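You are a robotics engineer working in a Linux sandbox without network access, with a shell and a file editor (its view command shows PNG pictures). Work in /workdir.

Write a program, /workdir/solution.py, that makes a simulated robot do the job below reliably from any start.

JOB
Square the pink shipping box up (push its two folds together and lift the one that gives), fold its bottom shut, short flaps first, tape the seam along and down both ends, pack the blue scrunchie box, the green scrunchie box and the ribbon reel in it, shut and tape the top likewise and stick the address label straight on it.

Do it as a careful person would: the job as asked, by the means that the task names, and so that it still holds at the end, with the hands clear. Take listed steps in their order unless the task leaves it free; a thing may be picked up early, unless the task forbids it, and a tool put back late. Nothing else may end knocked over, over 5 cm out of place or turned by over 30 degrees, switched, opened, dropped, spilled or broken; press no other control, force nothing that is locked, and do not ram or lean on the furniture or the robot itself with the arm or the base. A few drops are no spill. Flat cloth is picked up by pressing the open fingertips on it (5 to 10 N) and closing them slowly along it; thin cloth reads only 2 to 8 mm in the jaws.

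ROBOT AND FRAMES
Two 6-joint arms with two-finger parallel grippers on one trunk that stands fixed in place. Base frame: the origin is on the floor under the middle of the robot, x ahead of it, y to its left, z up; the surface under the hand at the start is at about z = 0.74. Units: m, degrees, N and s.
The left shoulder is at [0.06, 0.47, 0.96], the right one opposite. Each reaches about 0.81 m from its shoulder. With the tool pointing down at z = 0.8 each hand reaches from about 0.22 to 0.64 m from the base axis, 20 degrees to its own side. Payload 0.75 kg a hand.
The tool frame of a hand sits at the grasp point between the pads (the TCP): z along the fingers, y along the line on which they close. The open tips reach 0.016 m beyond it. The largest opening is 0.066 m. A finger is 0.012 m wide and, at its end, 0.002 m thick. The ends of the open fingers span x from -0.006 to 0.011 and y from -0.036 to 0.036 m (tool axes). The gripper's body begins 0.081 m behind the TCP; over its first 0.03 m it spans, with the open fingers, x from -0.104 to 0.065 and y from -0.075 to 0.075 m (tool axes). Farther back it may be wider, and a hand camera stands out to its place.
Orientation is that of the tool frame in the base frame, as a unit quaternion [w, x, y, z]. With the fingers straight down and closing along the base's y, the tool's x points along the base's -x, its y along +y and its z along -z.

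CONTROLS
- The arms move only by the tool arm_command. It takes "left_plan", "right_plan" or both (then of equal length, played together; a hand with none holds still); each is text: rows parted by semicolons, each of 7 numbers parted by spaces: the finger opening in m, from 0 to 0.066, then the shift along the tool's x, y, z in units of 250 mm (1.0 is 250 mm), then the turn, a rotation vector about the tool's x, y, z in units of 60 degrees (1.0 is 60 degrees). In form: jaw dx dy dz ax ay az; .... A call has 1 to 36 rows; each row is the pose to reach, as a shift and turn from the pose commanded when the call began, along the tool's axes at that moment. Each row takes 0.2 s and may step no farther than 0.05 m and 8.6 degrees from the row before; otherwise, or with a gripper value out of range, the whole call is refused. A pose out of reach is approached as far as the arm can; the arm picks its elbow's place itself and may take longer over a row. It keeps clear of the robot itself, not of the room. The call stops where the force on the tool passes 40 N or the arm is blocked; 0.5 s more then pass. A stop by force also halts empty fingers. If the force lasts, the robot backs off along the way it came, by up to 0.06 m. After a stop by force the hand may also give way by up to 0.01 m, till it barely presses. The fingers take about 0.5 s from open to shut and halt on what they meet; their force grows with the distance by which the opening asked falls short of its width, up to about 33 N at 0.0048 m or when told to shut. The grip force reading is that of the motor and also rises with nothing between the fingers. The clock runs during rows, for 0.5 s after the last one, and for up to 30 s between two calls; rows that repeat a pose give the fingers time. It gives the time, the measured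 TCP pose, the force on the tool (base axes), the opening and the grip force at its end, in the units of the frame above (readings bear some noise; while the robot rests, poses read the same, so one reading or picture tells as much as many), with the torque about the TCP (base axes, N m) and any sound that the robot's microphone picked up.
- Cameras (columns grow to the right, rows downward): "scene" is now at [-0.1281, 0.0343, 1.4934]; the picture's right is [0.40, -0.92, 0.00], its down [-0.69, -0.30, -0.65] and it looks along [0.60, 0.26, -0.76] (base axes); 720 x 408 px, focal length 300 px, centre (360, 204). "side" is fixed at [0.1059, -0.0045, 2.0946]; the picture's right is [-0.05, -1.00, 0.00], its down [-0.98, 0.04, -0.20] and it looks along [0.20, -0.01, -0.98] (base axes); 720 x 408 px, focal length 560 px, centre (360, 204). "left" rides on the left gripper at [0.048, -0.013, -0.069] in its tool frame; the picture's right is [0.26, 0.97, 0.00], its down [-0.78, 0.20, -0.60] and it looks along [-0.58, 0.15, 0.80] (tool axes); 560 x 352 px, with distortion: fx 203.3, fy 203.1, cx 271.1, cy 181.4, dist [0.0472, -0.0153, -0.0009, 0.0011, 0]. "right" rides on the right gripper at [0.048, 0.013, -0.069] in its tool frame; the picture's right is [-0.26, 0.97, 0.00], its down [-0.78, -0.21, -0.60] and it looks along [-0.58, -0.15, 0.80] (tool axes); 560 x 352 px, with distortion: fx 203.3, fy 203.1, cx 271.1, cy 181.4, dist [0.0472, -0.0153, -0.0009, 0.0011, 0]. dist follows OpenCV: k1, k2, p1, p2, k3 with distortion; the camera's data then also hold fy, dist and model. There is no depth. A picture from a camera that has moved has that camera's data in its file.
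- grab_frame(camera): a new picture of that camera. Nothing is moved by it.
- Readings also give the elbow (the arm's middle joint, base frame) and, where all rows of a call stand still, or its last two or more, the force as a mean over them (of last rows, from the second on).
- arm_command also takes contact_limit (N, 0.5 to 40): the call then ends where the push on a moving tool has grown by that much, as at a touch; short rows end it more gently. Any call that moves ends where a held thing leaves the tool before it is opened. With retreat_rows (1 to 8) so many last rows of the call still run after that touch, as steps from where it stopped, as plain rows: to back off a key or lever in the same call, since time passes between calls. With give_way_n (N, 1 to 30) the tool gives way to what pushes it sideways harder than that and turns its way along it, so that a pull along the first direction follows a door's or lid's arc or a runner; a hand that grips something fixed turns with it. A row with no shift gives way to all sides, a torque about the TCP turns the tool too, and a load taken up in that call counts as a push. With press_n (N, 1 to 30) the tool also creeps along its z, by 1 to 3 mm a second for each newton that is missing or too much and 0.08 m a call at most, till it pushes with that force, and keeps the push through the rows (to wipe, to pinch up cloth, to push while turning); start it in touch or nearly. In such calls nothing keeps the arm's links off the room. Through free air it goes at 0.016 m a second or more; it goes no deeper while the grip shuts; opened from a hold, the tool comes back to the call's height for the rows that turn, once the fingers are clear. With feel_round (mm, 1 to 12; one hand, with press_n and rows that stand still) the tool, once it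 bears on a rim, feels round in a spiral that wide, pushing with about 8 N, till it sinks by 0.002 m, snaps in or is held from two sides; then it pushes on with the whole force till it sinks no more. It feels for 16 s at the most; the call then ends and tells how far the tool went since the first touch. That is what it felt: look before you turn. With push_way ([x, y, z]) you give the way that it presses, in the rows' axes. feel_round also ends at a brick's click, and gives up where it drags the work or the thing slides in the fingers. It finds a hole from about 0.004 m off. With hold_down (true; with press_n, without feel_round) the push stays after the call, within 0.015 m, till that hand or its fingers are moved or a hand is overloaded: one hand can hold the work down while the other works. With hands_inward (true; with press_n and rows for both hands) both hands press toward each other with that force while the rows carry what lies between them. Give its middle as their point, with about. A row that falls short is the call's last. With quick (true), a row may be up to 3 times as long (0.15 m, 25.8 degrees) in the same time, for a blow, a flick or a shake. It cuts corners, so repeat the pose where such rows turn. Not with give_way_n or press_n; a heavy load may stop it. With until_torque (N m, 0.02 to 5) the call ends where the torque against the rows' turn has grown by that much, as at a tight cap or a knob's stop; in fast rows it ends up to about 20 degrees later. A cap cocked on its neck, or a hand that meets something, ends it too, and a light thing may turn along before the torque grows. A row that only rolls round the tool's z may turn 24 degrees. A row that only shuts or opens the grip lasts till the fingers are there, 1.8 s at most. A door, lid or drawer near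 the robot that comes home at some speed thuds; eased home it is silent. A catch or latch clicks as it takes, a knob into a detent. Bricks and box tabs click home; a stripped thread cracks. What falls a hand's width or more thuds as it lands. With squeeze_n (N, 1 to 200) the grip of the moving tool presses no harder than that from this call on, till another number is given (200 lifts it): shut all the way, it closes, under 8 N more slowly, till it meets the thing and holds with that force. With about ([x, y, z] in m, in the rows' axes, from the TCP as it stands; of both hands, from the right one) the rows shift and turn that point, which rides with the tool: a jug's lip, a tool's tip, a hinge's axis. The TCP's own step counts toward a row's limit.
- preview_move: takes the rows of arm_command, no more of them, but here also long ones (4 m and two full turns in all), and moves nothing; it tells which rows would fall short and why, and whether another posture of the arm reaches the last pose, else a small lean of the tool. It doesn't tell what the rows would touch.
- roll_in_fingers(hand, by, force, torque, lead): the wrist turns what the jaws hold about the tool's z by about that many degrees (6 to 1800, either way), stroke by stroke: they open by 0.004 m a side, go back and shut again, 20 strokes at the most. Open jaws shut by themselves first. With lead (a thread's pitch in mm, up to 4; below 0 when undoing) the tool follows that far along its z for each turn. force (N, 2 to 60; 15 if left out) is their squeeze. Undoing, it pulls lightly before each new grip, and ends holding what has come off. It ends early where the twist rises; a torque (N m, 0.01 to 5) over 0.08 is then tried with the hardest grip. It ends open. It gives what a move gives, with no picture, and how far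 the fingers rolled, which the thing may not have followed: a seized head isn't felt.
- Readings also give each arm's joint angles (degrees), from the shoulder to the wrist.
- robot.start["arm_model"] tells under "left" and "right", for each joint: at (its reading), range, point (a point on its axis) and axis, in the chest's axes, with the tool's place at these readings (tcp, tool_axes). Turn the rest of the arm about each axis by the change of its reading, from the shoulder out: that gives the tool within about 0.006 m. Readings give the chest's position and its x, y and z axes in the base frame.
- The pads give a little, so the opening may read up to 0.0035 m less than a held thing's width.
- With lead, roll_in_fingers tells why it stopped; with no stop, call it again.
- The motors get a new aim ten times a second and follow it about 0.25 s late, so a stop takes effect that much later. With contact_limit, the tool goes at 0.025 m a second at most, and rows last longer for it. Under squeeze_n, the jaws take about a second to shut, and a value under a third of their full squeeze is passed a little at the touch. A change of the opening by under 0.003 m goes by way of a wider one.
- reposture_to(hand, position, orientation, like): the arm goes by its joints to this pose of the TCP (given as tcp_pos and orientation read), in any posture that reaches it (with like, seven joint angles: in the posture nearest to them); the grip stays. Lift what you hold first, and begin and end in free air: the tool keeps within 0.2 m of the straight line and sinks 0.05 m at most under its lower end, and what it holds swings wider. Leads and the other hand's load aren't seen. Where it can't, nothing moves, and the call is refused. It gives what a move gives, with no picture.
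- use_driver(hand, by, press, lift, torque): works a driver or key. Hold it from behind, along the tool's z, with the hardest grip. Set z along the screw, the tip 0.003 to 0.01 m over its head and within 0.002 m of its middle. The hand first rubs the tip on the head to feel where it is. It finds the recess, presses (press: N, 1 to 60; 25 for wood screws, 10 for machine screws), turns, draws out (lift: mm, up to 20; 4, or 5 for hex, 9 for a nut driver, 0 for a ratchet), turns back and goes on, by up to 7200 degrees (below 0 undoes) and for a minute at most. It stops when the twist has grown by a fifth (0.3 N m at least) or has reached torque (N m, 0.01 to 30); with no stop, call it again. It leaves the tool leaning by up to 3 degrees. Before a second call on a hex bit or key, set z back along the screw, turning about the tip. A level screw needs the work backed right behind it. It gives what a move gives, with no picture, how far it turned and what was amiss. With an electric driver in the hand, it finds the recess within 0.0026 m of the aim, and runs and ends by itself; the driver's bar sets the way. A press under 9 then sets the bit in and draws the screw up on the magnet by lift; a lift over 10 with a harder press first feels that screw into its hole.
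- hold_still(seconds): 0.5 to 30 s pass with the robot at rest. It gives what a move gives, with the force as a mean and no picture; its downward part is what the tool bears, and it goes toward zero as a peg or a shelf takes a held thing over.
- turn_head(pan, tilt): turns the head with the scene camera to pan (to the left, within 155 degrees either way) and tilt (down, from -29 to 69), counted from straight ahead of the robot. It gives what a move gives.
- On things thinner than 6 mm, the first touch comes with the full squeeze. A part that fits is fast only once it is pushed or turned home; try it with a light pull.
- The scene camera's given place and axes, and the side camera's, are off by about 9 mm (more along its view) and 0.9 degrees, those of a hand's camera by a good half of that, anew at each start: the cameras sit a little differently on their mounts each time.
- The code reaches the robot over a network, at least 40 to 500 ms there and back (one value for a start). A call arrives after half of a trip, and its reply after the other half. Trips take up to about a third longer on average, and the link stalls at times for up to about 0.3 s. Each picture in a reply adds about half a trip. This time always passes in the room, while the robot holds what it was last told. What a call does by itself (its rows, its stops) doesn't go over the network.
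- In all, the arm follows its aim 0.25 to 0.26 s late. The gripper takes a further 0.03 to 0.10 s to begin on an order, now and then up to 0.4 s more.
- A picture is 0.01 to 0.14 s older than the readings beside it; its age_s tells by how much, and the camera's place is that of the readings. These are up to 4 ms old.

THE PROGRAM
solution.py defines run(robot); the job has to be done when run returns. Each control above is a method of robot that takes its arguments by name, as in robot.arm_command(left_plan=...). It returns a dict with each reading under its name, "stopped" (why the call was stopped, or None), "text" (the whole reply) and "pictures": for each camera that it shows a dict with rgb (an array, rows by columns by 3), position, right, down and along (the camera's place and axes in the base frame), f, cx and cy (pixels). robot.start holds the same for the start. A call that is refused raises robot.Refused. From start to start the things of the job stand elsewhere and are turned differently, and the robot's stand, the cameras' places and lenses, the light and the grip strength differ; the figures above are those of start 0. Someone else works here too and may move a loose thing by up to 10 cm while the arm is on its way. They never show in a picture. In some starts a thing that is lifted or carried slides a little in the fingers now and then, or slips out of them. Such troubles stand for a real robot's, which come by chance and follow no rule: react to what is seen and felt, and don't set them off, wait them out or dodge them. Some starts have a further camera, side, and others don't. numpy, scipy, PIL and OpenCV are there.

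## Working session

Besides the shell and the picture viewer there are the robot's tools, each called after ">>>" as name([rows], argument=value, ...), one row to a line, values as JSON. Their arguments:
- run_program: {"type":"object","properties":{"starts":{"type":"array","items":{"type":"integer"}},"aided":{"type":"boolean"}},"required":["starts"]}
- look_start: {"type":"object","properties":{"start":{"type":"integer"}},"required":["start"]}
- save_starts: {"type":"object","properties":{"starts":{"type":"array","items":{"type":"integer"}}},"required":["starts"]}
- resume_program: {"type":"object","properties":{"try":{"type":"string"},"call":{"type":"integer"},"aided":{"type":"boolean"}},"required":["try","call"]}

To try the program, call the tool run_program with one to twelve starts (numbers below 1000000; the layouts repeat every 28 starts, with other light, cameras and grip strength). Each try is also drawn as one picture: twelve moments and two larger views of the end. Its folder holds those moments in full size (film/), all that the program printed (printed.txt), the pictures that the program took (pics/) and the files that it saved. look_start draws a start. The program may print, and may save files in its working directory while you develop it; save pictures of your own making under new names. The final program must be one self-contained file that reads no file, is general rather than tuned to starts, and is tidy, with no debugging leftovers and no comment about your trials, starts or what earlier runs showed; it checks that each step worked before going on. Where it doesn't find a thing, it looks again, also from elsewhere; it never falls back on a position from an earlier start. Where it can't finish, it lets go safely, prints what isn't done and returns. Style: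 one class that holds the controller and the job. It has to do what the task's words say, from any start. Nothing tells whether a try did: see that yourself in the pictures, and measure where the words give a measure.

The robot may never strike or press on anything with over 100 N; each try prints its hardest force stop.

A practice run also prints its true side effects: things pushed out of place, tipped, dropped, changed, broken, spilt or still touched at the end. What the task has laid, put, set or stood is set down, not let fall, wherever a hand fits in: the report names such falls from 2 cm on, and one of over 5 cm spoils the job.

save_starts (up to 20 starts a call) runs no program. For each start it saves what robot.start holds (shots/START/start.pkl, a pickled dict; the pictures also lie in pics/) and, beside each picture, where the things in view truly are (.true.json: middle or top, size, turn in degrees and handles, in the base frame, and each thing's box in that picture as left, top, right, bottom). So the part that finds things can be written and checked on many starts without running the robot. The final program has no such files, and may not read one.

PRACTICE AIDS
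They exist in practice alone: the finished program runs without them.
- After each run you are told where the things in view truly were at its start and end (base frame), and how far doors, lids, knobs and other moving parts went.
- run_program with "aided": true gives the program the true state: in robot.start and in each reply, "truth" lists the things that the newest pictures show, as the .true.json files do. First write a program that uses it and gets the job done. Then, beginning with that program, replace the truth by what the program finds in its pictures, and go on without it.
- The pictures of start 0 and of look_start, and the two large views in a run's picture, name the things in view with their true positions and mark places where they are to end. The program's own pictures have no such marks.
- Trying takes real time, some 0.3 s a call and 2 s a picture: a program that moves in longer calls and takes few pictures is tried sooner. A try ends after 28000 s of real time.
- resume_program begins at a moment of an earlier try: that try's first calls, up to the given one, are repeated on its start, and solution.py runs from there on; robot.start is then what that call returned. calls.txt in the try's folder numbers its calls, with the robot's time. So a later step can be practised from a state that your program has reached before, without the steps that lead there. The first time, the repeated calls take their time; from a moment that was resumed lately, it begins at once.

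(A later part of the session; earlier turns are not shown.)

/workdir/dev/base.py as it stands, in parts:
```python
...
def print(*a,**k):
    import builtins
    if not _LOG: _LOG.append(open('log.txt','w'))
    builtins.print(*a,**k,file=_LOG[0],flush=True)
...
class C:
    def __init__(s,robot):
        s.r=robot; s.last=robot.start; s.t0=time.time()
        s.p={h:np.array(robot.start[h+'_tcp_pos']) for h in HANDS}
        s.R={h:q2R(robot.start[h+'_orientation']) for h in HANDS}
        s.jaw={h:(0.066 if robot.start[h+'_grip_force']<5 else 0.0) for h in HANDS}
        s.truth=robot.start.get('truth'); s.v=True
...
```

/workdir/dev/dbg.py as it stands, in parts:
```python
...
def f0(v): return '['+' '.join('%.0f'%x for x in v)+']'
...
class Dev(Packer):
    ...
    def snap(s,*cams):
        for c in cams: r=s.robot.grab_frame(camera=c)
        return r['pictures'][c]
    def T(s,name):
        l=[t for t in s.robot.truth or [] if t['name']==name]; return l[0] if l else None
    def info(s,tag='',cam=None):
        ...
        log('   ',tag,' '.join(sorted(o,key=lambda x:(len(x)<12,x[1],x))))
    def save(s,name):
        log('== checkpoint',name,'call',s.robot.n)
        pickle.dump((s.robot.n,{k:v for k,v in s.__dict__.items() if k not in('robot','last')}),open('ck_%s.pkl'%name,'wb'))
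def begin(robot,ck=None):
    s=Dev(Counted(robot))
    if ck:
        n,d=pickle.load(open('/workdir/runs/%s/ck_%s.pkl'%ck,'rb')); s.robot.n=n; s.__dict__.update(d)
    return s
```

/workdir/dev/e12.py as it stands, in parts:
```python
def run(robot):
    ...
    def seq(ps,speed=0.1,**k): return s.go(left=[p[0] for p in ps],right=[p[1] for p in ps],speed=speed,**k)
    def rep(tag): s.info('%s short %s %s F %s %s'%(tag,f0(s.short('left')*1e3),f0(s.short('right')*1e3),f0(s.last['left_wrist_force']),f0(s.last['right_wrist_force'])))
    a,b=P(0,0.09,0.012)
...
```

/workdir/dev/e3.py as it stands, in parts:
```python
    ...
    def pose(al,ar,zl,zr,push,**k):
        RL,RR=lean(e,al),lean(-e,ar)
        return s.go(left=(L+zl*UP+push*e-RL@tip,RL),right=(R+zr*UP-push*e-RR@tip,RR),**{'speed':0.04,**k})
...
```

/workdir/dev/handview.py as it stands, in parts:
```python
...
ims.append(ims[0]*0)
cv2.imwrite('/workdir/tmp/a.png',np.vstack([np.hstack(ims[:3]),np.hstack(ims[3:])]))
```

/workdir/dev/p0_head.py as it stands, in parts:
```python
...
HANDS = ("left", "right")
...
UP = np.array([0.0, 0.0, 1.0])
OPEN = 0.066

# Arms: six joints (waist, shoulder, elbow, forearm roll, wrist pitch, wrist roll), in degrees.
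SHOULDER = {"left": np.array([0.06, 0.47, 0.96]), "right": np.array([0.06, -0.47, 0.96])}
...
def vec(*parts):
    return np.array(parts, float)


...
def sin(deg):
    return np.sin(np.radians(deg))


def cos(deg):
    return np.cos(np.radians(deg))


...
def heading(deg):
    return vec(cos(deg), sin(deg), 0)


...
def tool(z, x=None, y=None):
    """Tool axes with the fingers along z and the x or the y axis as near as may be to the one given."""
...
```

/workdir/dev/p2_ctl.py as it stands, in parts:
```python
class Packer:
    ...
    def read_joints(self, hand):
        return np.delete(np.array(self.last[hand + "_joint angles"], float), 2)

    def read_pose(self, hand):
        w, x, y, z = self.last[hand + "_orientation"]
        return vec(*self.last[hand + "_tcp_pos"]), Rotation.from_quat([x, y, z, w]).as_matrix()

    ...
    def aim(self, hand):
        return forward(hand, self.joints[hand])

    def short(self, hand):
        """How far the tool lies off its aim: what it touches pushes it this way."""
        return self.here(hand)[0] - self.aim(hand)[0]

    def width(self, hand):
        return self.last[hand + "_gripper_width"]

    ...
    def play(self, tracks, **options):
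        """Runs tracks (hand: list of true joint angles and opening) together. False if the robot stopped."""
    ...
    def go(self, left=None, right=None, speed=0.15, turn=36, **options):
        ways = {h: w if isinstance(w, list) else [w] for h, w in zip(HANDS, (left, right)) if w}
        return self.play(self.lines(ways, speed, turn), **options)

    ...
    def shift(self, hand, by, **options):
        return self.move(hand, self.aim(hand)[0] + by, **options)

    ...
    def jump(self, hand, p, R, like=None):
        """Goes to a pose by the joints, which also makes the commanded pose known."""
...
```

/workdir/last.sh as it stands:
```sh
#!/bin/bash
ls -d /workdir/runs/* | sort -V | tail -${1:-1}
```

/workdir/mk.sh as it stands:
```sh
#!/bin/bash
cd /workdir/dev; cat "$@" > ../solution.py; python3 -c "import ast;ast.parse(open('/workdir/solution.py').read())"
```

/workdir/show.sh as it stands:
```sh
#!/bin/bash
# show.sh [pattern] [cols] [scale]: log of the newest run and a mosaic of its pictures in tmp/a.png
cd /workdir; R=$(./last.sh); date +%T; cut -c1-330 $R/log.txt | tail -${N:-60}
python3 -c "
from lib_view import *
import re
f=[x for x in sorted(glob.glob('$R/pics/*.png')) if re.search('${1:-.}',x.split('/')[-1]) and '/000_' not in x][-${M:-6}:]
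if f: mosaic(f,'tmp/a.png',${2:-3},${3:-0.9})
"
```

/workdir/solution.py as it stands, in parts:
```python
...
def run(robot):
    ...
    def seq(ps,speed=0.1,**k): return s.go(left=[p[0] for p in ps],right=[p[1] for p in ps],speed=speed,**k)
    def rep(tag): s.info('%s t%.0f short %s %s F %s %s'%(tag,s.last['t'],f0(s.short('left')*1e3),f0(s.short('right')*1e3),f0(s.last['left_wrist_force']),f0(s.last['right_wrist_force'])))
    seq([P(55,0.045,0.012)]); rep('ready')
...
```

>>> resume_program(try="025_start3", call=103, aided=true)

```text
start 3: the program ran to its end; ended at 264 s after 17 calls; force stops 0; side effects: none; picture: runs/028_start3/film.png
truly, at the start (base frame, m): pink shipping box middle [0.402, 0.024, 0.742], turned -85.0 degrees; scrunchie box middle [0.341, 0.204, 0.757], turned -80.0 degrees; pink shipping box inside top [0.36, 0.02, 0.818], turned -85.0 degrees; scrunchie box middle [0.426, 0.267, 0.757], turned -85.0 degrees; ribbon reel middle [0.524, 0.184, 0.753], turned -153.0 degrees; address label middle [0.596, 0.204, 0.816], turned -77.0 degrees; pink shipping box left bottom flap middle [0.317, 0.047, 0.748], turned to 0.0 degrees (shut 90.0, open 0.0); pink shipping box front bottom flap middle [0.316, 0.017, 0.742], turned to 0.0 degrees (shut 90.0, open 0.0); pink shipping box back bottom flap middle [0.328, -0.133, 0.751], turned to 0.0 degrees (shut 90.0, open 0.0); pink shipping box left wall middle [0.399, 0.054, 0.748], turned to 2.0 degrees (shut 90.0, open 0.0); pink shipping box back wall middle [0.414, -0.126, 0.751], turned to 178.0 degrees (shut 90.0, open 0.0); pink shipping box left top flap middle [0.481, 0.06, 0.748], turned to 0.0 degrees (shut 90.0, open 0.0); pink shipping box front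 top flap middle [0.488, 0.031, 0.742], turned to 0.0 degrees (shut 90.0, open 0.0); pink shipping box back top flap middle [0.5, -0.119, 0.751], turned to 0.0 degrees (shut 90.0, open 0.0); label feeder middle [0.647, 0.216, 0.777], turned -77.0 degrees; yellow rag middle [0.543, 0.608, 0.863], its own corners [[0.454, 0.68, 0.863], [0.472, 0.523, 0.863], [0.628, 0.538, 0.866], [0.611, 0.694, 0.863]], 100% lying open
truly, at the end (base frame, m): pink shipping box middle [0.324, -0.044, 0.864], turned -83.0 degrees; scrunchie box middle [0.338, 0.217, 0.757], turned -80.0 degrees; pink shipping box inside top [0.4, -0.035, 0.906], turned -83.0 degrees; scrunchie box middle [0.426, 0.267, 0.757], turned -85.0 degrees; ribbon reel middle [0.524, 0.184, 0.753], turned -153.0 degrees; address label middle [0.596, 0.204, 0.816], turned -77.0 degrees; pink shipping box left bottom flap middle [0.391, 0.031, 0.916], turned to 77.8 degrees (shut 90.0, open 0.0); pink shipping box right bottom flap middle [0.411, -0.107, 0.915], turned to 79.6 degrees (shut 90.0, open 0.0); pink shipping box back bottom flap middle [0.478, -0.032, 0.95], turned to -0.6 degrees (shut 90.0, open 0.0); pink shipping box front bottom flap middle [0.324, -0.044, 0.95], turned to -0.3 degrees (shut 90.0, open 0.0); pink shipping box left wall middle [0.388, 0.068, 0.864], turned to 87.5 degrees (shut 90.0, open 0.0); pink shipping box right wall middle [0.414, -0.144, 0.864], turned to 87.5 degrees (shut 90.0, open 0.0); pink shipping box back wall middle [0.477, -0.032, 0.864], turned to 92.5 degrees (shut 90.0, open 0.0); pink shipping box left top flap middle [0.388, 0.069, 0.782], turned to -0.6 degrees (shut 90.0, open 0.0); pink shipping box right top flap middle [0.414, -0.145, 0.782], turned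 to -1.2 degrees (shut 90.0, open 0.0); pink shipping box back top flap middle [0.477, -0.032, 0.778], turned to 0.1 degrees (shut 90.0, open 0.0)
truly, parts that move: pink shipping box left bottom flap turns from 90 (shut) to 0 (open) degrees: 0 at the start, 0 to 128.6 on the way, 77.8 at the end; pink shipping box front bottom flap turns from 90 (shut) to 0 (open) degrees: 0 at the start, -0.4 to 0 on the way, -0.3 at the end; pink shipping box back bottom flap turns from 90 (shut) to 0 (open) degrees: 0 at the start, -0.6 to 0 on the way, -0.6 at the end; pink shipping box left wall turns from 90 (shut) to 0 (open) degrees: 2 at the start, 2 to 87.9 on the way, 87.5 at the end; pink shipping box back wall turns from 90 (shut) to 0 (open) degrees: 178 at the start, 92.1 to 178 on the way, 92.5 at the end; pink shipping box left top flap turns from 90 (shut) to 0 (open) degrees: 0 at the start, -0.7 to 0 on the way, -0.6 at the end; pink shipping box front top flap turns from 90 (shut) to 0 (open) degrees: 0 at the start, 0 to 0 on the way, 0 at the end; pink shipping box back top flap turns from 90 (shut) to 0 (open) degrees: 0 at the start, -0.2 to 0.8 on the way, 0.1 at the end
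```

```bash
cd /workdir && M=7 ./show.sh 'scene|right' 2 0.9 | sed 's/BOX.*tilt 90//'
```

```text
12:26:29
    ready t177 short [1 0 3] [-2 1 1] F [10 -11 0] [11 10 1]  Bb=-0.6 Fb=-0.4 Lb=67.2 Rb=71 Bt=0.4 Lt=-0.7 Rt=-1.3 Lw=87.9
    in t178 short [2 -3 8] [-1 2 4] F [10 -13 1] [1 3 6]  Bb=-0.6 Fb=-0.4 Lb=128 Rb=127.8 Bt=0.8 Lt=-0.7 Rt=-1.3 Lw=87.9
       back after 0 t180 short [0 2 -2] [-2 0 1] F [2 -4 -4] [-1 -1 -6]  Bb=-0.6 Fb=-0.4 Lb=70.1 Rb=72.3 Bt=0.7 Lt=-0.6 Rt=-1.3 Lw=87.9
    in t182 short [1 -3 9] [-2 2 4] F [10 -12 1] [1 4 6]  Bb=-0.6 Fb=-0.4 Lb=127.2 Rb=128.5 Bt=0.3 Lt=-0.6 Rt=-1.3 Lw=87.9
       back after 0 t184 short [2 -1 2] [-1 1 0] F [8 -10 -2] [0 0 -5]  Bb=-0.6 Fb=-0.4 Lb=71.7 Rb=73.4 Bt=0.4 Lt=-0.6 Rt=-1.3 Lw=87.8
    in t185 short [1 -5 8] [-2 3 4] F [10 -12 0] [1 3 5]  Bb=-0.6 Fb=-0.4 Lb=126.4 Rb=127.4 Bt=-0.2 Lt=-0.6 Rt=-1.3 Lw=87.9
       back after 5 t193 short [1 -0 4] [0 0 2] F [7 -9 -2] [0 1 -6]  Bb=-0.6 Fb=-0.4 Lb=75.1 Rb=77.2 Bt=0.4 Lt=-0.6 Rt=-1.3 Lw=87.8
    in t195 short [2 -3 7] [-0 3 4] F [9 -12 0] [2 3 6]  Bb=-0.6 Fb=-0.4 Lb=128.6 Rb=127.7 Lt=-0.6 Rt=-1.3 Lw=87.9
       back after 10 t207 short [2 1 1] [-1 0 2] F [8 -9 -1] [1 1 -5]  Bb=-0.6 Fb=-0.3 Lb=77.8 Rb=79.2 Lt=-0.6 Rt=-1.3 Lw=87.7
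    in t209 short [1 -4 8] [-2 3 3] F [10 -13 0] [0 3 5]  Bb=-0.6 Fb=-0.3 Lb=128.3 Rb=128.1 Lt=-0.6 Rt=-1.3 Lw=87.7
       back after 30 t241 short [1 -1 1] [-2 1 1] F [5 -8 -2] [-1 0 -6]  Bb=-0.6 Fb=-0.3 Lb=77.8 Rb=79.6 Lt=-0.6 Rt=-1.2 Lw=87.5
    later t241 short [1 -1 1] [-2 1 1] F [5 -8 -2] [-1 0 -6]  Bb=-0.6 Fb=-0.3 Lb=77.8 Rb=79.6 Lt=-0.6 Rt=-1.2 Lw=87.5
    up t264 short [2 1 1] [-1 -1 -0] F [-10 12 -4] [-10 -11 -4]  Bb=-0.6 Fb=-0.3 Lb=77.8 Rb=79.6 Lt=-0.6 Rt=-1.2 Lw=87.5
== checkpoint a call 120
```

```bash
cd /workdir/dev
cat > e11.py <<'E'
def run(robot):
    s=begin(robot,('028_start3','a')); s.verbose=False
    s.snap('side')
    b=s.T('pink shipping box'); e=heading(b['yaw']); n=np.cross(UP,e); c=vec(*b['centre'])+0.075*n; c[2]=0.9085
    tip=vec(0.0035,0,0.016)
    def P(ph,r=0.038,off=0.0,dz=0):
        o=[]; a=np.interp(ph,[90,150],[25,5])
        for d in(e,-e):
            R=tool(d*sin(a)-UP*cos(a),x=-n)
            p=c-0.102*d+r*(cos(ph)*UP+sin(ph)*d)+(0.005+off)*(sin(ph)*UP-cos(ph)*d)+dz*UP
            o.append((p-R@tip,R,0.0))
        return o
    def seq(ps,speed=0.1,**k): return s.go(left=[p[0] for p in ps],right=[p[1] for p in ps],speed=speed,**k)
    def rep(tag): s.info('%s t%.0f short %s %s F %s %s'%(tag,s.last['t'],f0(s.short('left')*1e3),f0(s.short('right')*1e3),f0(s.last['left_wrist_force']),f0(s.last['right_wrist_force'])))
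    seq([P(60,0.038,0.012)]); rep('ready')
    now=70
    for ph in(140,150,160):
        seq([P(x) for x in np.linspace(now,ph,5)]); rep('in %d'%ph); now=ph
    s.robot.hold_still(seconds=12)
    seq([P(x) for x in np.linspace(now,55,5)[1:]]); rep('   back')
    s.go(left=(s.aim('left')[0]+0.08*UP-0.03*e,),right=(s.aim('right')[0]+0.08*UP+0.03*e,)); rep('up')
    s.save('a')
    c[2]=0.912
    def P(ph,r=0.058,off=0.0,dz=0):
        o=[]
        for d,f,k in((e,n,0.4),(-e,-n,0.3)):
            R=tool(d*0.5+k*f-UP,x=d)
            p=c-0.02*d-0.073*f+r*(cos(ph)*UP+sin(ph)*f)+(0.006+off)*(sin(ph)*UP-cos(ph)*f)+dz*UP
            o.append((p-R@tip,R,0.0))
        return o
    a,b=P(0,0.09,0.012)
    s.jump('left',a[0]-0.05*e,a[1]); s.jump('right',b[0]+0.05*e,b[1])
    seq([P(0,0.09,0.012),P(0,0.058,0.012)]); rep('ready')
    now=0
    for ph in(20,35,55,80,95,105):
        if not seq([P(x) for x in np.linspace(now,ph,4)]): break
        rep('to %d'%ph); now=ph
        if np.linalg.norm(s.short('right'))>0.03: break
    s.snap('scene','side'); s.robot.hold_still(seconds=10)
    seq([P(x) for x in np.linspace(now,min(now,30)-10,5)[1:]]); rep('   back')
    s.go(left=(s.aim('left')[0]+0.04*UP-0.08*e,),right=(s.aim('right')[0]+0.04*UP+0.08*e,)); rep('up')
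    s.save('b')
E
../mk.sh p0_head.py p2_ctl.py dbg.py e11.py
```

```text
(no output)
```

>>> resume_program(try="028_start3", call=120, aided=true)

```text
start 3: the program crashed; ended at 290 s after 9 calls; force stops 0; side effects: none; picture: runs/029_start3/film.png
truly, at the start (base frame, m): pink shipping box middle [0.402, 0.024, 0.742], turned -85.0 degrees; scrunchie box middle [0.341, 0.204, 0.757], turned -80.0 degrees; pink shipping box inside top [0.36, 0.02, 0.818], turned -85.0 degrees; scrunchie box middle [0.426, 0.267, 0.757], turned -85.0 degrees; ribbon reel middle [0.524, 0.184, 0.753], turned -153.0 degrees; address label middle [0.596, 0.204, 0.816], turned -77.0 degrees; pink shipping box left bottom flap middle [0.317, 0.047, 0.748], turned to 0.0 degrees (shut 90.0, open 0.0); pink shipping box front bottom flap middle [0.316, 0.017, 0.742], turned to 0.0 degrees (shut 90.0, open 0.0); pink shipping box back bottom flap middle [0.328, -0.133, 0.751], turned to 0.0 degrees (shut 90.0, open 0.0); pink shipping box left wall middle [0.399, 0.054, 0.748], turned to 2.0 degrees (shut 90.0, open 0.0); pink shipping box back wall middle [0.414, -0.126, 0.751], turned to 178.0 degrees (shut 90.0, open 0.0); pink shipping box left top flap middle [0.481, 0.06, 0.748], turned to 0.0 degrees (shut 90.0, open 0.0); pink shipping box front top flap middle [0.488, 0.031, 0.742], turned to 0.0 degrees (shut 90.0, open 0.0); pink shipping box back top flap middle [0.5, -0.119, 0.751], turned to 0.0 degrees (shut 90.0, open 0.0); label feeder middle [0.647, 0.216, 0.777], turned -77.0 degrees; yellow rag middle [0.543, 0.608, 0.863], its own corners [[0.454, 0.68, 0.863], [0.472, 0.523, 0.863], [0.628, 0.538, 0.866], [0.611, 0.694, 0.863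]], 100% lying open
truly, at the end (base frame, m): pink shipping box middle [0.325, -0.044, 0.864], turned -83.0 degrees; scrunchie box middle [0.338, 0.217, 0.757], turned -80.0 degrees; pink shipping box inside top [0.402, -0.034, 0.906], turned -83.0 degrees; scrunchie box middle [0.426, 0.267, 0.757], turned -85.0 degrees; ribbon reel middle [0.524, 0.184, 0.753], turned -153.0 degrees; address label middle [0.596, 0.204, 0.816], turned -77.0 degrees; pink shipping box front bottom flap middle [0.325, -0.044, 0.95], turned to -0.3 degrees (shut 90.0, open 0.0); pink shipping box right bottom flap middle [0.412, -0.106, 0.913], turned to 82.2 degrees (shut 90.0, open 0.0); pink shipping box left bottom flap middle [0.392, 0.03, 0.911], turned to 86.3 degrees (shut 90.0, open 0.0); pink shipping box back bottom flap middle [0.479, -0.031, 0.95], turned to -0.6 degrees (shut 90.0, open 0.0); pink shipping box right wall middle [0.415, -0.144, 0.864], turned to 87.4 degrees (shut 90.0, open 0.0); pink shipping box left wall middle [0.389, 0.068, 0.864], turned to 87.4 degrees (shut 90.0, open 0.0); pink shipping box back wall middle [0.479, -0.031, 0.864], turned to 92.6 degrees (shut 90.0, open 0.0); pink shipping box right top flap middle [0.415, -0.144, 0.782], turned to -1.2 degrees (shut 90.0, open 0.0); pink shipping box front top flap middle [0.326, -0.044, 0.778], turned to 0.8 degrees (shut 90.0, open 0.0); pink shipping box left top flap middle [0.389, 0.069, 0.782], turned to -0.6 degrees (shut 90.0, open 0.0)
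truly, parts that move: pink shipping box left bottom flap turns from 90 (shut) to 0 (open) degrees: 0 at the start, 0 to 142.1 on the way, 86.3 at the end; pink shipping box front bottom flap turns from 90 (shut) to 0 (open) degrees: 0 at the start, -0.4 to 0 on the way, -0.3 at the end; pink shipping box back bottom flap turns from 90 (shut) to 0 (open) degrees: 0 at the start, -0.6 to 0 on the way, -0.6 at the end; pink shipping box left wall turns from 90 (shut) to 0 (open) degrees: 2 at the start, 2 to 87.9 on the way, 87.4 at the end; pink shipping box back wall turns from 90 (shut) to 0 (open) degrees: 178 at the start, 92.1 to 178 on the way, 92.6 at the end; pink shipping box left top flap turns from 90 (shut) to 0 (open) degrees: 0 at the start, -0.7 to 0 on the way, -0.6 at the end; pink shipping box front top flap turns from 90 (shut) to 0 (open) degrees: 0 at the start, 0 to 0.8 on the way, 0.8 at the end; pink shipping box back top flap turns from 90 (shut) to 0 (open) degrees: 0 at the start, -0.2 to 1.4 on the way, 0.6 at the end
Traceback (most recent call last):
  File "solution.py", line 377, in run
    s.jump('left',a[0]-0.05*e,a[1]); s.jump('right',b[0]+0.05*e,b[1])
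                                     ~~~~~~^^^^^^^^^^^^^^^^^^^^^^^^^^
  File "solution.py", line 284, in jump
    q = self.reach(hand, p, R, like)
  File "solution.py", line 196, in reach
    raise Failed(f"the {hand} hand cannot reach {np.round(p, 3)}")
<run_path>.Failed: the right hand cannot reach [ 0.502 -0.103  1.014]
```

```bash
cd /workdir && M=7 ./show.sh 'scene|right' 2 0.9 | sed 's/tilt 90//'
```

```text
12:30:19
    ready t266 short [1 -0 3] [-1 0 1] F [10 -11 -0] [11 10 1] BOX [0.324 -0.044 0.864] yaw -83.0  Bb=-0.6 Fb=-0.3 Lb=77.8 Rb=79.6 Lt=-0.6 Rt=-1.2 Lw=87.5
    in 140 t268 short [2 -1 5] [0 2 4] F [-8 9 2] [-10 -9 1] BOX [0.327 -0.044 0.864] yaw -83.0  Bb=-0.6 Fb=-0.3 Lb=130.4 Rb=123.5 Bt=1.4 Lt=-0.6 Rt=-1.2 Lw=87.4
    in 150 t269 short [1 -2 4] [-1 3 4] F [-8 8 1] [-10 -9 0] BOX [0.326 -0.044 0.864] yaw -83.0  Bb=-0.6 Fb=-0.3 Lb=139.8 Rb=131.2 Bt=0.7 Lt=-0.6 Rt=-1.2 Lw=87.3
    in 160 t271 short [-0 -4 9] [-2 5 6] F [11 -16 2] [10 14 1] BOX [0.325 -0.044 0.864] yaw -83.0  Bb=-0.6 Fb=-0.3 Lb=142 Rb=135.7 Bt=0.6 Lt=-0.6 Rt=-1.2 Lw=87.4
       back t286 short [2 -1 2] [2 1 4] F [8 -10 -2] [3 3 -3] BOX [0.325 -0.044 0.864] yaw -83.0  Bb=-0.6 Fb=-0.3 Lb=86.3 Rb=82.2 Bt=0.6 Lt=-0.6 Rt=-1.2 Lw=87.4
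    up t287 short [1 0 1] [-1 -0 1] F [0 -0 -6] [-1 0 -6] BOX [0.325 -0.044 0.864] yaw -83.0  Bb=-0.6 Fb=-0.3 Lb=86.3 Rb=82.2 Bt=0.6 Lt=-0.6 Rt=-1.2 Lw=87.4
== checkpoint a call 128
```

```bash
cd /workdir/dev
python3 - <<'E'
s=open('e11.py').read()
i=s.index("    seq([P(60"); j=s.index("    c[2]=0.912")
s=s[:i]+s[j:]
s=s.replace("028_start3","029_start3").replace("(-e,-n,0.3)","(-e,-n,0.1)")
open('e13.py','w').write(s)
E
../mk.sh p0_head.py p2_ctl.py dbg.py e13.py
```

```text
(no output)
```

>>> resume_program(try="029_start3", call=128, aided=true)

```text
start 3: the program crashed; ended at 292 s after 3 calls; force stops 0; side effects: none; picture: runs/030_start3/film.png
truly, at the start (base frame, m): pink shipping box middle [0.402, 0.024, 0.742], turned -85.0 degrees; scrunchie box middle [0.341, 0.204, 0.757], turned -80.0 degrees; pink shipping box inside top [0.36, 0.02, 0.818], turned -85.0 degrees; scrunchie box middle [0.426, 0.267, 0.757], turned -85.0 degrees; ribbon reel middle [0.524, 0.184, 0.753], turned -153.0 degrees; address label middle [0.596, 0.204, 0.816], turned -77.0 degrees; pink shipping box left bottom flap middle [0.317, 0.047, 0.748], turned to 0.0 degrees (shut 90.0, open 0.0); pink shipping box front bottom flap middle [0.316, 0.017, 0.742], turned to 0.0 degrees (shut 90.0, open 0.0); pink shipping box back bottom flap middle [0.328, -0.133, 0.751], turned to 0.0 degrees (shut 90.0, open 0.0); pink shipping box left wall middle [0.399, 0.054, 0.748], turned to 2.0 degrees (shut 90.0, open 0.0); pink shipping box back wall middle [0.414, -0.126, 0.751], turned to 178.0 degrees (shut 90.0, open 0.0); pink shipping box left top flap middle [0.481, 0.06, 0.748], turned to 0.0 degrees (shut 90.0, open 0.0); pink shipping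 box front top flap middle [0.488, 0.031, 0.742], turned to 0.0 degrees (shut 90.0, open 0.0); pink shipping box back top flap middle [0.5, -0.119, 0.751], turned to 0.0 degrees (shut 90.0, open 0.0); label feeder middle [0.647, 0.216, 0.777], turned -77.0 degrees; yellow rag middle [0.543, 0.608, 0.863], its own corners [[0.454, 0.68, 0.863], [0.472, 0.523, 0.863], [0.628, 0.538, 0.866], [0.611, 0.694, 0.863]], 100% lying open
truly, at the end (base frame, m): pink shipping box middle [0.325, -0.044, 0.864], turned -83.0 degrees; scrunchie box middle [0.338, 0.217, 0.757], turned -80.0 degrees; pink shipping box inside top [0.402, -0.034, 0.906], turned -83.0 degrees; scrunchie box middle [0.426, 0.267, 0.757], turned -85.0 degrees; ribbon reel middle [0.524, 0.184, 0.753], turned -153.0 degrees; address label middle [0.596, 0.204, 0.816], turned -77.0 degrees; pink shipping box back bottom flap middle [0.479, -0.031, 0.95], turned to -0.6 degrees (shut 90.0, open 0.0); pink shipping box front bottom flap middle [0.325, -0.044, 0.95], turned to -0.3 degrees (shut 90.0, open 0.0); pink shipping box right bottom flap middle [0.412, -0.106, 0.913], turned to 82.2 degrees (shut 90.0, open 0.0); pink shipping box left bottom flap middle [0.392, 0.03, 0.911], turned to 86.3 degrees (shut 90.0, open 0.0); pink shipping box back wall middle [0.479, -0.031, 0.864], turned to 92.6 degrees (shut 90.0, open 0.0); pink shipping box right wall middle [0.415, -0.144, 0.864], turned to 87.4 degrees (shut 90.0, open 0.0); pink shipping box left wall middle [0.389, 0.068, 0.864], turned to 87.4 degrees (shut 90.0, open 0.0); pink shipping box back top flap middle [0.478, -0.031, 0.778], turned to 0.6 degrees (shut 90.0, open 0.0); pink shipping box front top flap middle [0.326, -0.044,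 0.778], turned to 0.8 degrees (shut 90.0, open 0.0); pink shipping box right top flap middle [0.415, -0.144, 0.782], turned to -1.2 degrees (shut 90.0, open 0.0)
truly, parts that move: pink shipping box left bottom flap turns from 90 (shut) to 0 (open) degrees: 0 at the start, 0 to 142.1 on the way, 86.3 at the end; pink shipping box front bottom flap turns from 90 (shut) to 0 (open) degrees: 0 at the start, -0.3 to 0 on the way, -0.3 at the end; pink shipping box back bottom flap turns from 90 (shut) to 0 (open) degrees: 0 at the start, -0.6 to 0 on the way, -0.6 at the end; pink shipping box left wall turns from 90 (shut) to 0 (open) degrees: 2 at the start, 2 to 87.5 on the way, 87.4 at the end; pink shipping box back wall turns from 90 (shut) to 0 (open) degrees: 178 at the start, 92.5 to 178 on the way, 92.6 at the end; pink shipping box left top flap turns from 90 (shut) to 0 (open) degrees: 0 at the start, -0.6 to 0 on the way, -0.6 at the end; pink shipping box front top flap turns from 90 (shut) to 0 (open) degrees: 0 at the start, 0 to 0.8 on the way, 0.8 at the end; pink shipping box back top flap turns from 90 (shut) to 0 (open) degrees: 0 at the start, 0 to 1.4 on the way, 0.6 at the end
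Traceback (most recent call last):
  File "solution.py", line 370, in run
    seq([P(0,0.09,0.012),P(0,0.058,0.012)]); rep('ready')
    ~~~^^^^^^^^^^^^^^^^^^^^^^^^^^^^^^^^^^^^
  File "solution.py", line 358, in seq
    def seq(ps,speed=0.1,**k): return s.go(left=[p[0] for p in ps],right=[p[1] for p in ps],speed=speed,**k)
                                      ~~~~^^^^^^^^^^^^^^^^^^^^^^^^^^^^^^^^^^^^^^^^^^^^^^^^^^^^^^^^^^^^^^^^^^
  File "solution.py", line 264, in go
    return self.play(self.lines(ways, speed, turn), **options)
                     ~~~~~~~~~~^^^^^^^^^^^^^^^^^^^
  File "solution.py", line 257, in lines
    q[hand] = self.reach(hand, *blend(now[hand], goal[hand], i / steps), q[hand])
              ~~~~~~~~~~^^^^^^^^^^^^^^^^^^^^^^^^^^^^^^^^^^^^^^^^^^^^^^^^^^^^^^^^^
  File "solution.py", line 196, in reach
    raise Failed(f"the {hand} hand cannot reach {np.round(p, 3)}")
<run_path>.Failed: the right hand cannot reach [ 0.497 -0.07   1.015]
```

```bash
cd /workdir && M=7 ./show.sh 'scene|right' 2 0.9 | sed 's/tilt 90//'
```

```text
12:31:56cut: /workdir/runs/030_start3/log.txt: No such file or directory
```

```bash
cd /workdir/dev && python3 - <<'E'
s=open('dbg.py').read()
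s=s.replace("if k not in('robot','last')}),open","if k not in('robot','last')}|{'_truth':s.robot.truth}),open")
open('dbg.py','w').write(s)
E
cat > dry.py <<'E'
"""dry.py run ck : runs ../solution.py on an ideal robot from a checkpoint (truth frozen), to catch reach errors"""
import sys,pickle,runpy,os,numpy as np,json
from scipy.spatial.transform import Rotation
os.chdir('/workdir/tmp'); G=runpy.run_path('../solution.py')
n,d=pickle.load(open('/workdir/runs/%s/ck_%s.pkl'%tuple(sys.argv[1:3]),'rb'))
class M:
    class Refused(Exception): pass
    def __init__(s):
        s.pose=dict(d['sent']); s.q={h:d['joints'][h].copy() for h in G['HANDS']}; s.jaw=dict(d['jaw']); s.t=0
        s.truth=d.get('_truth') or json.loads(os.environ.get('TRUTH','[]')); s.start=s.rep()
    def rep(s):
        r={'t':s.t,'stopped':None,'text':'','truth':s.truth,'pictures':{c:None for c in('left','right','scene','side')}}
        for h in G['HANDS']:
            p,R=s.pose[h]; q=G['inverse'](h,p,R,s.q[h])
            if q is None: print('ROBOT CANNOT REACH',h,p); q=s.q[h]
            s.q[h]=q; x,y,z,w=Rotation.from_matrix(R).as_quat()
            r.update({h+'_tcp_pos':list(p),h+'_orientation':[w,x,y,z],h+'_joint angles':list(np.insert(q,2,0)),h+'_gripper_width':s.jaw[h],h+'_wrist_force':[0,0,0],h+'_grip_force':0})
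        return r
    def arm_command(s,left_plan=None,right_plan=None,**k):
        for h,pl in(('left',left_plan),('right',right_plan)):
            if not pl: continue
            p,R=s.pose[h]; rows=np.array([[float(x) for x in r.split()] for r in pl.split(';')])
            for r in rows:
                s.pose[h]=(p+R@r[1:4]*0.25,R@G['turned'](r[4:]*60)); s.jaw[h]=r[0]; q=s.q[h]; s.rep()
                if np.abs(s.q[h]-q).max()>30: print('JOINT JUMP',h,q.round(),s.q[h].round())
        s.t+=0.2*len(rows)+0.5; return s.rep()
    def reposture_to(s,hand,position,orientation,like):
        w,x,y,z=orientation; s.pose[hand]=(np.array(position),Rotation.from_quat([x,y,z,w]).as_matrix()); s.q[hand]=np.delete(like,2); s.t+=2; return s.rep()
    def __getattr__(s,k): return lambda **kw:s.rep()
m=M(); G['run'](m); print('dry ok, t %.0f'%m.t)
E
sed -i 's/(-e,-n,0.1)/(-e,-n,-0.1)/; s/d\*0.5+k/d*0.6+k/; s/P(0,0.09,0.012)/P(0,0.08,0.012)/g' e13.py; ../mk.sh p0_head.py p2_ctl.py dbg.py e13.py
TRUTH='[{"name":"pink shipping box","centre":[0.325,-0.044,0.864],"yaw":-83,"tilt":90}]' python3 dry.py 029_start3 a 2>&1 | tail -3
```

```text
dry ok, t 17
```

>>> resume_program(try="029_start3", call=128, aided=true)

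```text
start 3: the program ran to its end; ended at 314 s after 12 calls; force stops 0; side effects: none; picture: runs/031_start3/film.png
truly, at the start (base frame, m): pink shipping box middle [0.402, 0.024, 0.742], turned -85.0 degrees; scrunchie box middle [0.341, 0.204, 0.757], turned -80.0 degrees; pink shipping box inside top [0.36, 0.02, 0.818], turned -85.0 degrees; scrunchie box middle [0.426, 0.267, 0.757], turned -85.0 degrees; ribbon reel middle [0.524, 0.184, 0.753], turned -153.0 degrees; address label middle [0.596, 0.204, 0.816], turned -77.0 degrees; pink shipping box left bottom flap middle [0.317, 0.047, 0.748], turned to 0.0 degrees (shut 90.0, open 0.0); pink shipping box front bottom flap middle [0.316, 0.017, 0.742], turned to 0.0 degrees (shut 90.0, open 0.0); pink shipping box back bottom flap middle [0.328, -0.133, 0.751], turned to 0.0 degrees (shut 90.0, open 0.0); pink shipping box left wall middle [0.399, 0.054, 0.748], turned to 2.0 degrees (shut 90.0, open 0.0); pink shipping box back wall middle [0.414, -0.126, 0.751], turned to 178.0 degrees (shut 90.0, open 0.0); pink shipping box left top flap middle [0.481, 0.06, 0.748], turned to 0.0 degrees (shut 90.0, open 0.0); pink shipping box front top flap middle [0.488, 0.031, 0.742], turned to 0.0 degrees (shut 90.0, open 0.0); pink shipping box back top flap middle [0.5, -0.119, 0.751], turned to 0.0 degrees (shut 90.0, open 0.0); label feeder middle [0.647, 0.216, 0.777], turned -77.0 degrees; yellow rag middle [0.543, 0.608, 0.863], its own corners [[0.454, 0.68, 0.863], [0.472, 0.523, 0.863], [0.628, 0.538, 0.866], [0.611, 0.694, 0.863]], 100% lying open
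truly, at the end (base frame, m): pink shipping box middle [0.33, -0.026, 0.864], turned -103.0 degrees; scrunchie box middle [0.338, 0.217, 0.757], turned -80.0 degrees; pink shipping box inside top [0.405, -0.044, 0.906], turned -103.0 degrees; scrunchie box middle [0.426, 0.267, 0.757], turned -85.0 degrees; ribbon reel middle [0.524, 0.184, 0.753], turned -153.0 degrees; address label middle [0.596, 0.204, 0.816], turned -77.0 degrees; pink shipping box back bottom flap middle [0.463, -0.058, 0.946], turned to 26.7 degrees (shut 90.0, open 0.0); pink shipping box front bottom flap middle [0.341, -0.029, 0.949], turned to 16.3 degrees (shut 90.0, open 0.0); pink shipping box right bottom flap middle [0.39, -0.111, 0.912], turned to 84.5 degrees (shut 90.0, open 0.0); pink shipping box left bottom flap middle [0.42, 0.023, 0.911], turned to 86.2 degrees (shut 90.0, open 0.0); pink shipping box back wall middle [0.48, -0.062, 0.864], turned to 90.4 degrees (shut 90.0, open 0.0); pink shipping box right wall middle [0.381, -0.148, 0.864], turned to 89.6 degrees (shut 90.0, open 0.0); pink shipping box left wall middle [0.429, 0.06, 0.864], turned to 89.6 degrees (shut 90.0, open 0.0); pink shipping box back top flap middle [0.479, -0.062, 0.778], turned to 0.6 degrees (shut 90.0, open 0.0); pink shipping box right top flap middle [0.38, -0.149, 0.782], turned to -1.2 degrees (shut 90.0, open 0.0); pink shipping box front top flap middle [0.331, -0.026, 0.778], turned to 0.6 degrees (shut 90.0, open 0.0)
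truly, parts that move: pink shipping box left bottom flap turns from 90 (shut) to 0 (open) degrees: 0 at the start, 0 to 86.8 on the way, 86.2 at the end; pink shipping box front bottom flap turns from 90 (shut) to 0 (open) degrees: 0 at the start, -0.3 to 32 on the way, 16.3 at the end; pink shipping box back bottom flap turns from 90 (shut) to 0 (open) degrees: 0 at the start, -0.6 to 49.3 on the way, 26.7 at the end; pink shipping box left wall turns from 90 (shut) to 0 (open) degrees: 2 at the start, 2 to 91.4 on the way, 89.6 at the end; pink shipping box back wall turns from 90 (shut) to 0 (open) degrees: 178 at the start, 88.6 to 178 on the way, 90.4 at the end; pink shipping box left top flap turns from 90 (shut) to 0 (open) degrees: 0 at the start, -0.6 to 0 on the way, -0.6 at the end; pink shipping box front top flap turns from 90 (shut) to 0 (open) degrees: 0 at the start, -0.8 to 1.1 on the way, 0.6 at the end; pink shipping box back top flap turns from 90 (shut) to 0 (open) degrees: 0 at the start, -0.2 to 3.9 on the way, 0.6 at the end
```

```bash
cd /workdir; M=7 ./show.sh 'scene|right' 2 0.9 | sed 's/tilt 90//'
```

```text
12:33:41
    ready t294 short [1 0 1] [1 0 7] F [2 -1 4] [6 4 7] BOX [0.324 -0.044 0.864] yaw -83.0  Bb=1.7 Fb=-0.3 Lb=86.2 Rb=82.2 Bt=0.2 Ft=1.1 Lt=-0.6 Lw=87.6
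    to 20 t296 short [-7 -2 0] [9 -7 2] F [-10 11 1] [19 10 2] BOX [0.322 -0.040 0.864] yaw -95.0  Bb=14.7 Fb=9.6 Lb=86.1 Rb=82.4 Bt=-0.2 Ft=0.6 Lt=-0.6 Lw=91.4
    to 35 t297 short [-10 -4 4] [12 -8 3] F [-12 10 3] [20 9 2] BOX [0.327 -0.038 0.864] yaw -97.0  Bb=25.7 Fb=16.6 Lb=86.1 Rb=82.6 Rt=-1.2 Lw=90.6
    to 55 t299 short [-23 -12 10] [22 -14 15] F [-19 9 8] [27 8 6] BOX [0.329 -0.040 0.864] yaw -100.0  Bb=30.5 Fb=19.4 Lb=86.1 Rb=83.1 Ft=0.8 Lt=-0.6 Lw=90.6
       back t312 short [2 1 3] [-2 0 0] F [6 -12 -1] [-12 -9 -2] BOX [0.330 -0.026 0.864] yaw -103.0  Bb=28 Fb=16.3 Lb=86.2 Rb=84.7 Bt=0.6 Ft=0.6 Lt=-0.6 Lw=89.6
    up t314 short [3 -1 3] [-2 2 -1] F [4 -10 0] [12 8 1] BOX [0.330 -0.026 0.864] yaw -103.0  Bb=26.7 Fb=16.3 Lb=86.2 Rb=84.5 Bt=0.6 Ft=0.6 Rt=-1.2 Lw=89.6
== checkpoint b call 140
```

```bash
cd /workdir/dev
cat > p4_job.py <<'E'
    # ------------------------------------------------------------------ the box

    def frame(self):
        """The box's middle on the floor, and its long and short axes."""
        return vec(*self.box[:2], 0), heading(self.box[2]), heading(self.box[2] + 90)

    def both(self, pairs, **options):
        return self.go(left=[pair[0] for pair in pairs], right=[pair[1] for pair in pairs], **options)

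    def wait(self, seconds):
        self.last = self.robot.hold_still(seconds=seconds)

    def overbend(self, begun, place):
        """With both short flaps in the jaws: turns them past square and back, and sets the box at place."""
        was = self.box.copy()

        def poses(angle, part):
            self.box = was + part * (place - was)
            c, e, _ = self.frame()
            t = heading(self.box[2] + angle)
            c[2] = 0.962
            return (c - 0.105 * e, tool(t * sin(20) - UP * cos(20), x=-t)), (c + 0.105 * e, tool(-UP, x=-t))

        self.both([poses(begun + k * (148 - begun), min(1, 1.5 * k)) for k in np.linspace(0, 1, 7)[1:]], turn=30)
        self.wait(2)
        self.both([poses(120, 1), poses(93, 1)], turn=30)
        self.play({h: [(self.joints[h], 0.03)] * 3 for h in HANDS})
        self.go(**{h: (self.aim(h)[0] + 0.055 * UP,) for h in HANDS})

    def on_flap(self, hinge, inward, R, angle, radius, gap=0.0):
        """Pose of shut fingers whose tip bears on a flap folded in by angle."""
        p = hinge + radius * (cos(angle) * UP + sin(angle) * inward) + (0.005 + gap) * (sin(angle) * UP - cos(angle) * inward)
        return p - R @ TIP, R, 0.0

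    def fold_short_flaps(self, rim):
        c, e, n = self.frame()
        c[2] = rim - 0.0035

        def poses(angle, radius=0.045, gap=0.0):
            lean = np.interp(angle, [90, 150], [25, 10])
            return [self.on_flap(c - 0.102 * d, d, tool(d * sin(lean) - UP * cos(lean), x=-n), angle, radius, gap) for d in (e, -e)]

        self.both([poses(0, 0.1, 0.015), poses(0, 0.045, 0.012)])
        self.both([poses(angle) for angle in np.linspace(0, 135, 8)], speed=0.1)
        self.wait(10)
        self.both([poses(angle) for angle in (110, 85, 60)], speed=0.1)
        self.go(left=(self.aim("left")[0] + 0.07 * UP - 0.05 * e,), right=(self.aim("right")[0] + 0.02 * UP,))

    def fold_long_flaps(self, rim):
        c, e, n = self.frame()
        c[2] = rim
        level = tool(-UP, x=n)
        spot = c - 0.03 * n - level @ TIP
        left = tool(0.6 * e - 0.55 * n - UP, x=e - n)
        right = tool(-0.4 * e + 0.5 * n - UP, x=n - e)

        def far(angle, radius=0.055, gap=0.0):
            return self.on_flap(c - 0.04 * e + 0.073 * n, -n, left, angle, radius, gap)

        def near(angle, radius=0.055, gap=0.0):
            return self.on_flap(c + 0.04 * e - 0.073 * n, n, right, angle, radius, gap)

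        self.shift("left", 0.03 * UP - 0.04 * e)
        self.shift("right", 0.05 * UP)
        self.jump("right", spot + 0.11 * UP, level)
        self.go(right=[(spot + 0.05 * UP, level, OPEN), (spot - 0.012 * UP,)], speed=0.08)
        self.note("holding")
        self.jump("left", *far(0, 0.11, 0.03)[:2])
        self.go(left=[far(0, 0.055, 0.012)] + [far(angle) for angle in (0, 20, 40, 60)], speed=0.08)
        self.note("far 60")
        self.go(right=[(spot + 0.1 * UP + 0.02 * e,), (spot + 0.1 * UP + 0.08 * e - 0.05 * n, None, 0.0)])
        self.go(left=[far(angle, radius) for angle, radius in ((75, 0.05), (90, 0.045), (100, 0.045))], speed=0.08)
        self.note("far 100")
        self.jump("right", *near(0, 0.11, 0.03)[:2])
        self.go(right=[near(0, 0.055, 0.012)] + [near(angle) for angle in (0, 20, 40, 60, 80, 97)], speed=0.08)
        self.note("near 97")
        self.wait(8)
        self.both([(far(angle, 0.045), near(angle)) for angle in (75, 55, 35)], speed=0.1)
        self.go(left=(self.aim("left")[0] + 0.05 * UP - 0.03 * e,), right=(self.aim("right")[0] + 0.06 * UP + 0.05 * e,))
        self.note("free")

    def hold_flaps(self, rim):
        c, e, n = self.frame()
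        R = tool(e * sin(40) - UP * cos(40), x=e)
        spot = c - 0.03 * e + rim * UP - R @ TIP
        self.go(left=[(spot + 0.07 * UP, R, OPEN), (spot - 0.003 * UP,)], speed=0.1)
        self.note("held")

E
python3 - <<'E'
s=open('p0_head.py').read()
if 'TIP' not in s: s=s.replace("OPEN = 0.066\n","OPEN = 0.066\nTIP = np.array([0.0035, 0.0, 0.016])  # the fingers' end in the tool frame\n")
open('p0_head.py','w').write(s)
s=open('dbg.py').read()
s=s.replace("    def save(s,name):","""    def note(s,tag):
        s.info('%s t%.0f short %s %s F %s %s'%(tag,s.last['t'],f0(s.short('left')*1e3),f0(s.short('right')*1e3),f0(s.last['left_wrist_force']),f0(s.last['right_wrist_force'])))
    def true_box(s):
        s.snap('side'); b=s.T('pink shipping box'); e=heading(b['yaw'])
        s.box=vec(*(vec(*b['centre'])+0.075*np.cross(UP,e))[:2],b['yaw'])
    def save(s,name):""")
open('dbg.py','w').write(s)
E
cat > e14.py <<'E'
def run(robot):
    s=begin(robot,('024_start3','a')); s.verbose=False
    s.box=vec(*(s.aim('left')[0]+s.aim('right')[0])[:2]/2,-88)
    s.snap('side')
    s.overbend(27,vec(0.37,-0.09,-52)); s.note('square')
    if 'DRY' not in os.environ: s.true_box()
    s.save('a')
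    s.fold_short_flaps(0.912); s.note('short'); s.save('b')
    s.fold_long_flaps(0.912); s.snap('scene','side'); s.save('c')
    s.hold_flaps(0.912); s.snap('scene','left','side'); s.save('d')
E
sed -i "s/^os.chdir/os.environ['DRY']='1'; os.chdir/" dry.py
../mk.sh p0_head.py p2_ctl.py p4_job.py dbg.py e14.py; python3 dry.py 024_start3 a 2>&1 | tail -5
```

```text
    q[hand] = self.reach(hand, *blend(now[hand], goal[hand], i / steps), q[hand])
              ~~~~~~~~~~^^^^^^^^^^^^^^^^^^^^^^^^^^^^^^^^^^^^^^^^^^^^^^^^^^^^^^^^^
  File "../solution.py", line 197, in reach
    raise Failed(f"the {hand} hand cannot reach {np.round(p, 3)}")
<run_path>.Failed: the left hand cannot reach [ 0.305 -0.007  0.962]
```

```bash
cd /workdir/dev && sed -i 's/tool(t \* sin(20) - UP \* cos(20), x=-t))/tool(t * sin(20 - 20 * part) - UP * cos(20 - 20 * part), x=-t))/' p4_job.py && sed -i 's/vec(0.37,-0.09,-52)/vec(0.365,-0.07,-52)/' e14.py && ../mk.sh p0_head.py p2_ctl.py p4_job.py dbg.py e14.py; python3 dry.py 024_start3 a 2>&1 | grep -v '^    ' | tail -8
```

```text
Traceback (most recent call last):
  File "/workdir/dev/dry.py", line 30, in <module>
  File "../solution.py", line 449, in run
  File "../solution.py", line 380, in hold_flaps
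  File "../solution.py", line 265, in go
  File "../solution.py", line 258, in lines
  File "../solution.py", line 197, in reach
<run_path>.Failed: the left hand cannot reach [ 0.342 -0.027  0.995]
```

```bash
cd /workdir/dev && sed -i 's/R = tool(e \* sin(40) - UP \* cos(40), x=e)/R = tool(e * sin(35) - UP * cos(35), x=-e)/; s/left = tool(0.6 \* e - 0.55 \* n - UP, x=e - n)/left = tool(0.6 * e - 0.55 * n - UP, x=-e)/; s/right = tool(-0.4 \* e + 0.5 \* n - UP, x=n - e)/right = tool(-0.4 * e + 0.5 * n - UP, x=e)/' p4_job.py && ../mk.sh p0_head.py p2_ctl.py p4_job.py dbg.py e14.py; python3 dry.py 024_start3 a 2>&1 | grep -v '^    ' | tail -8
```

```text
dry ok, t 41
```

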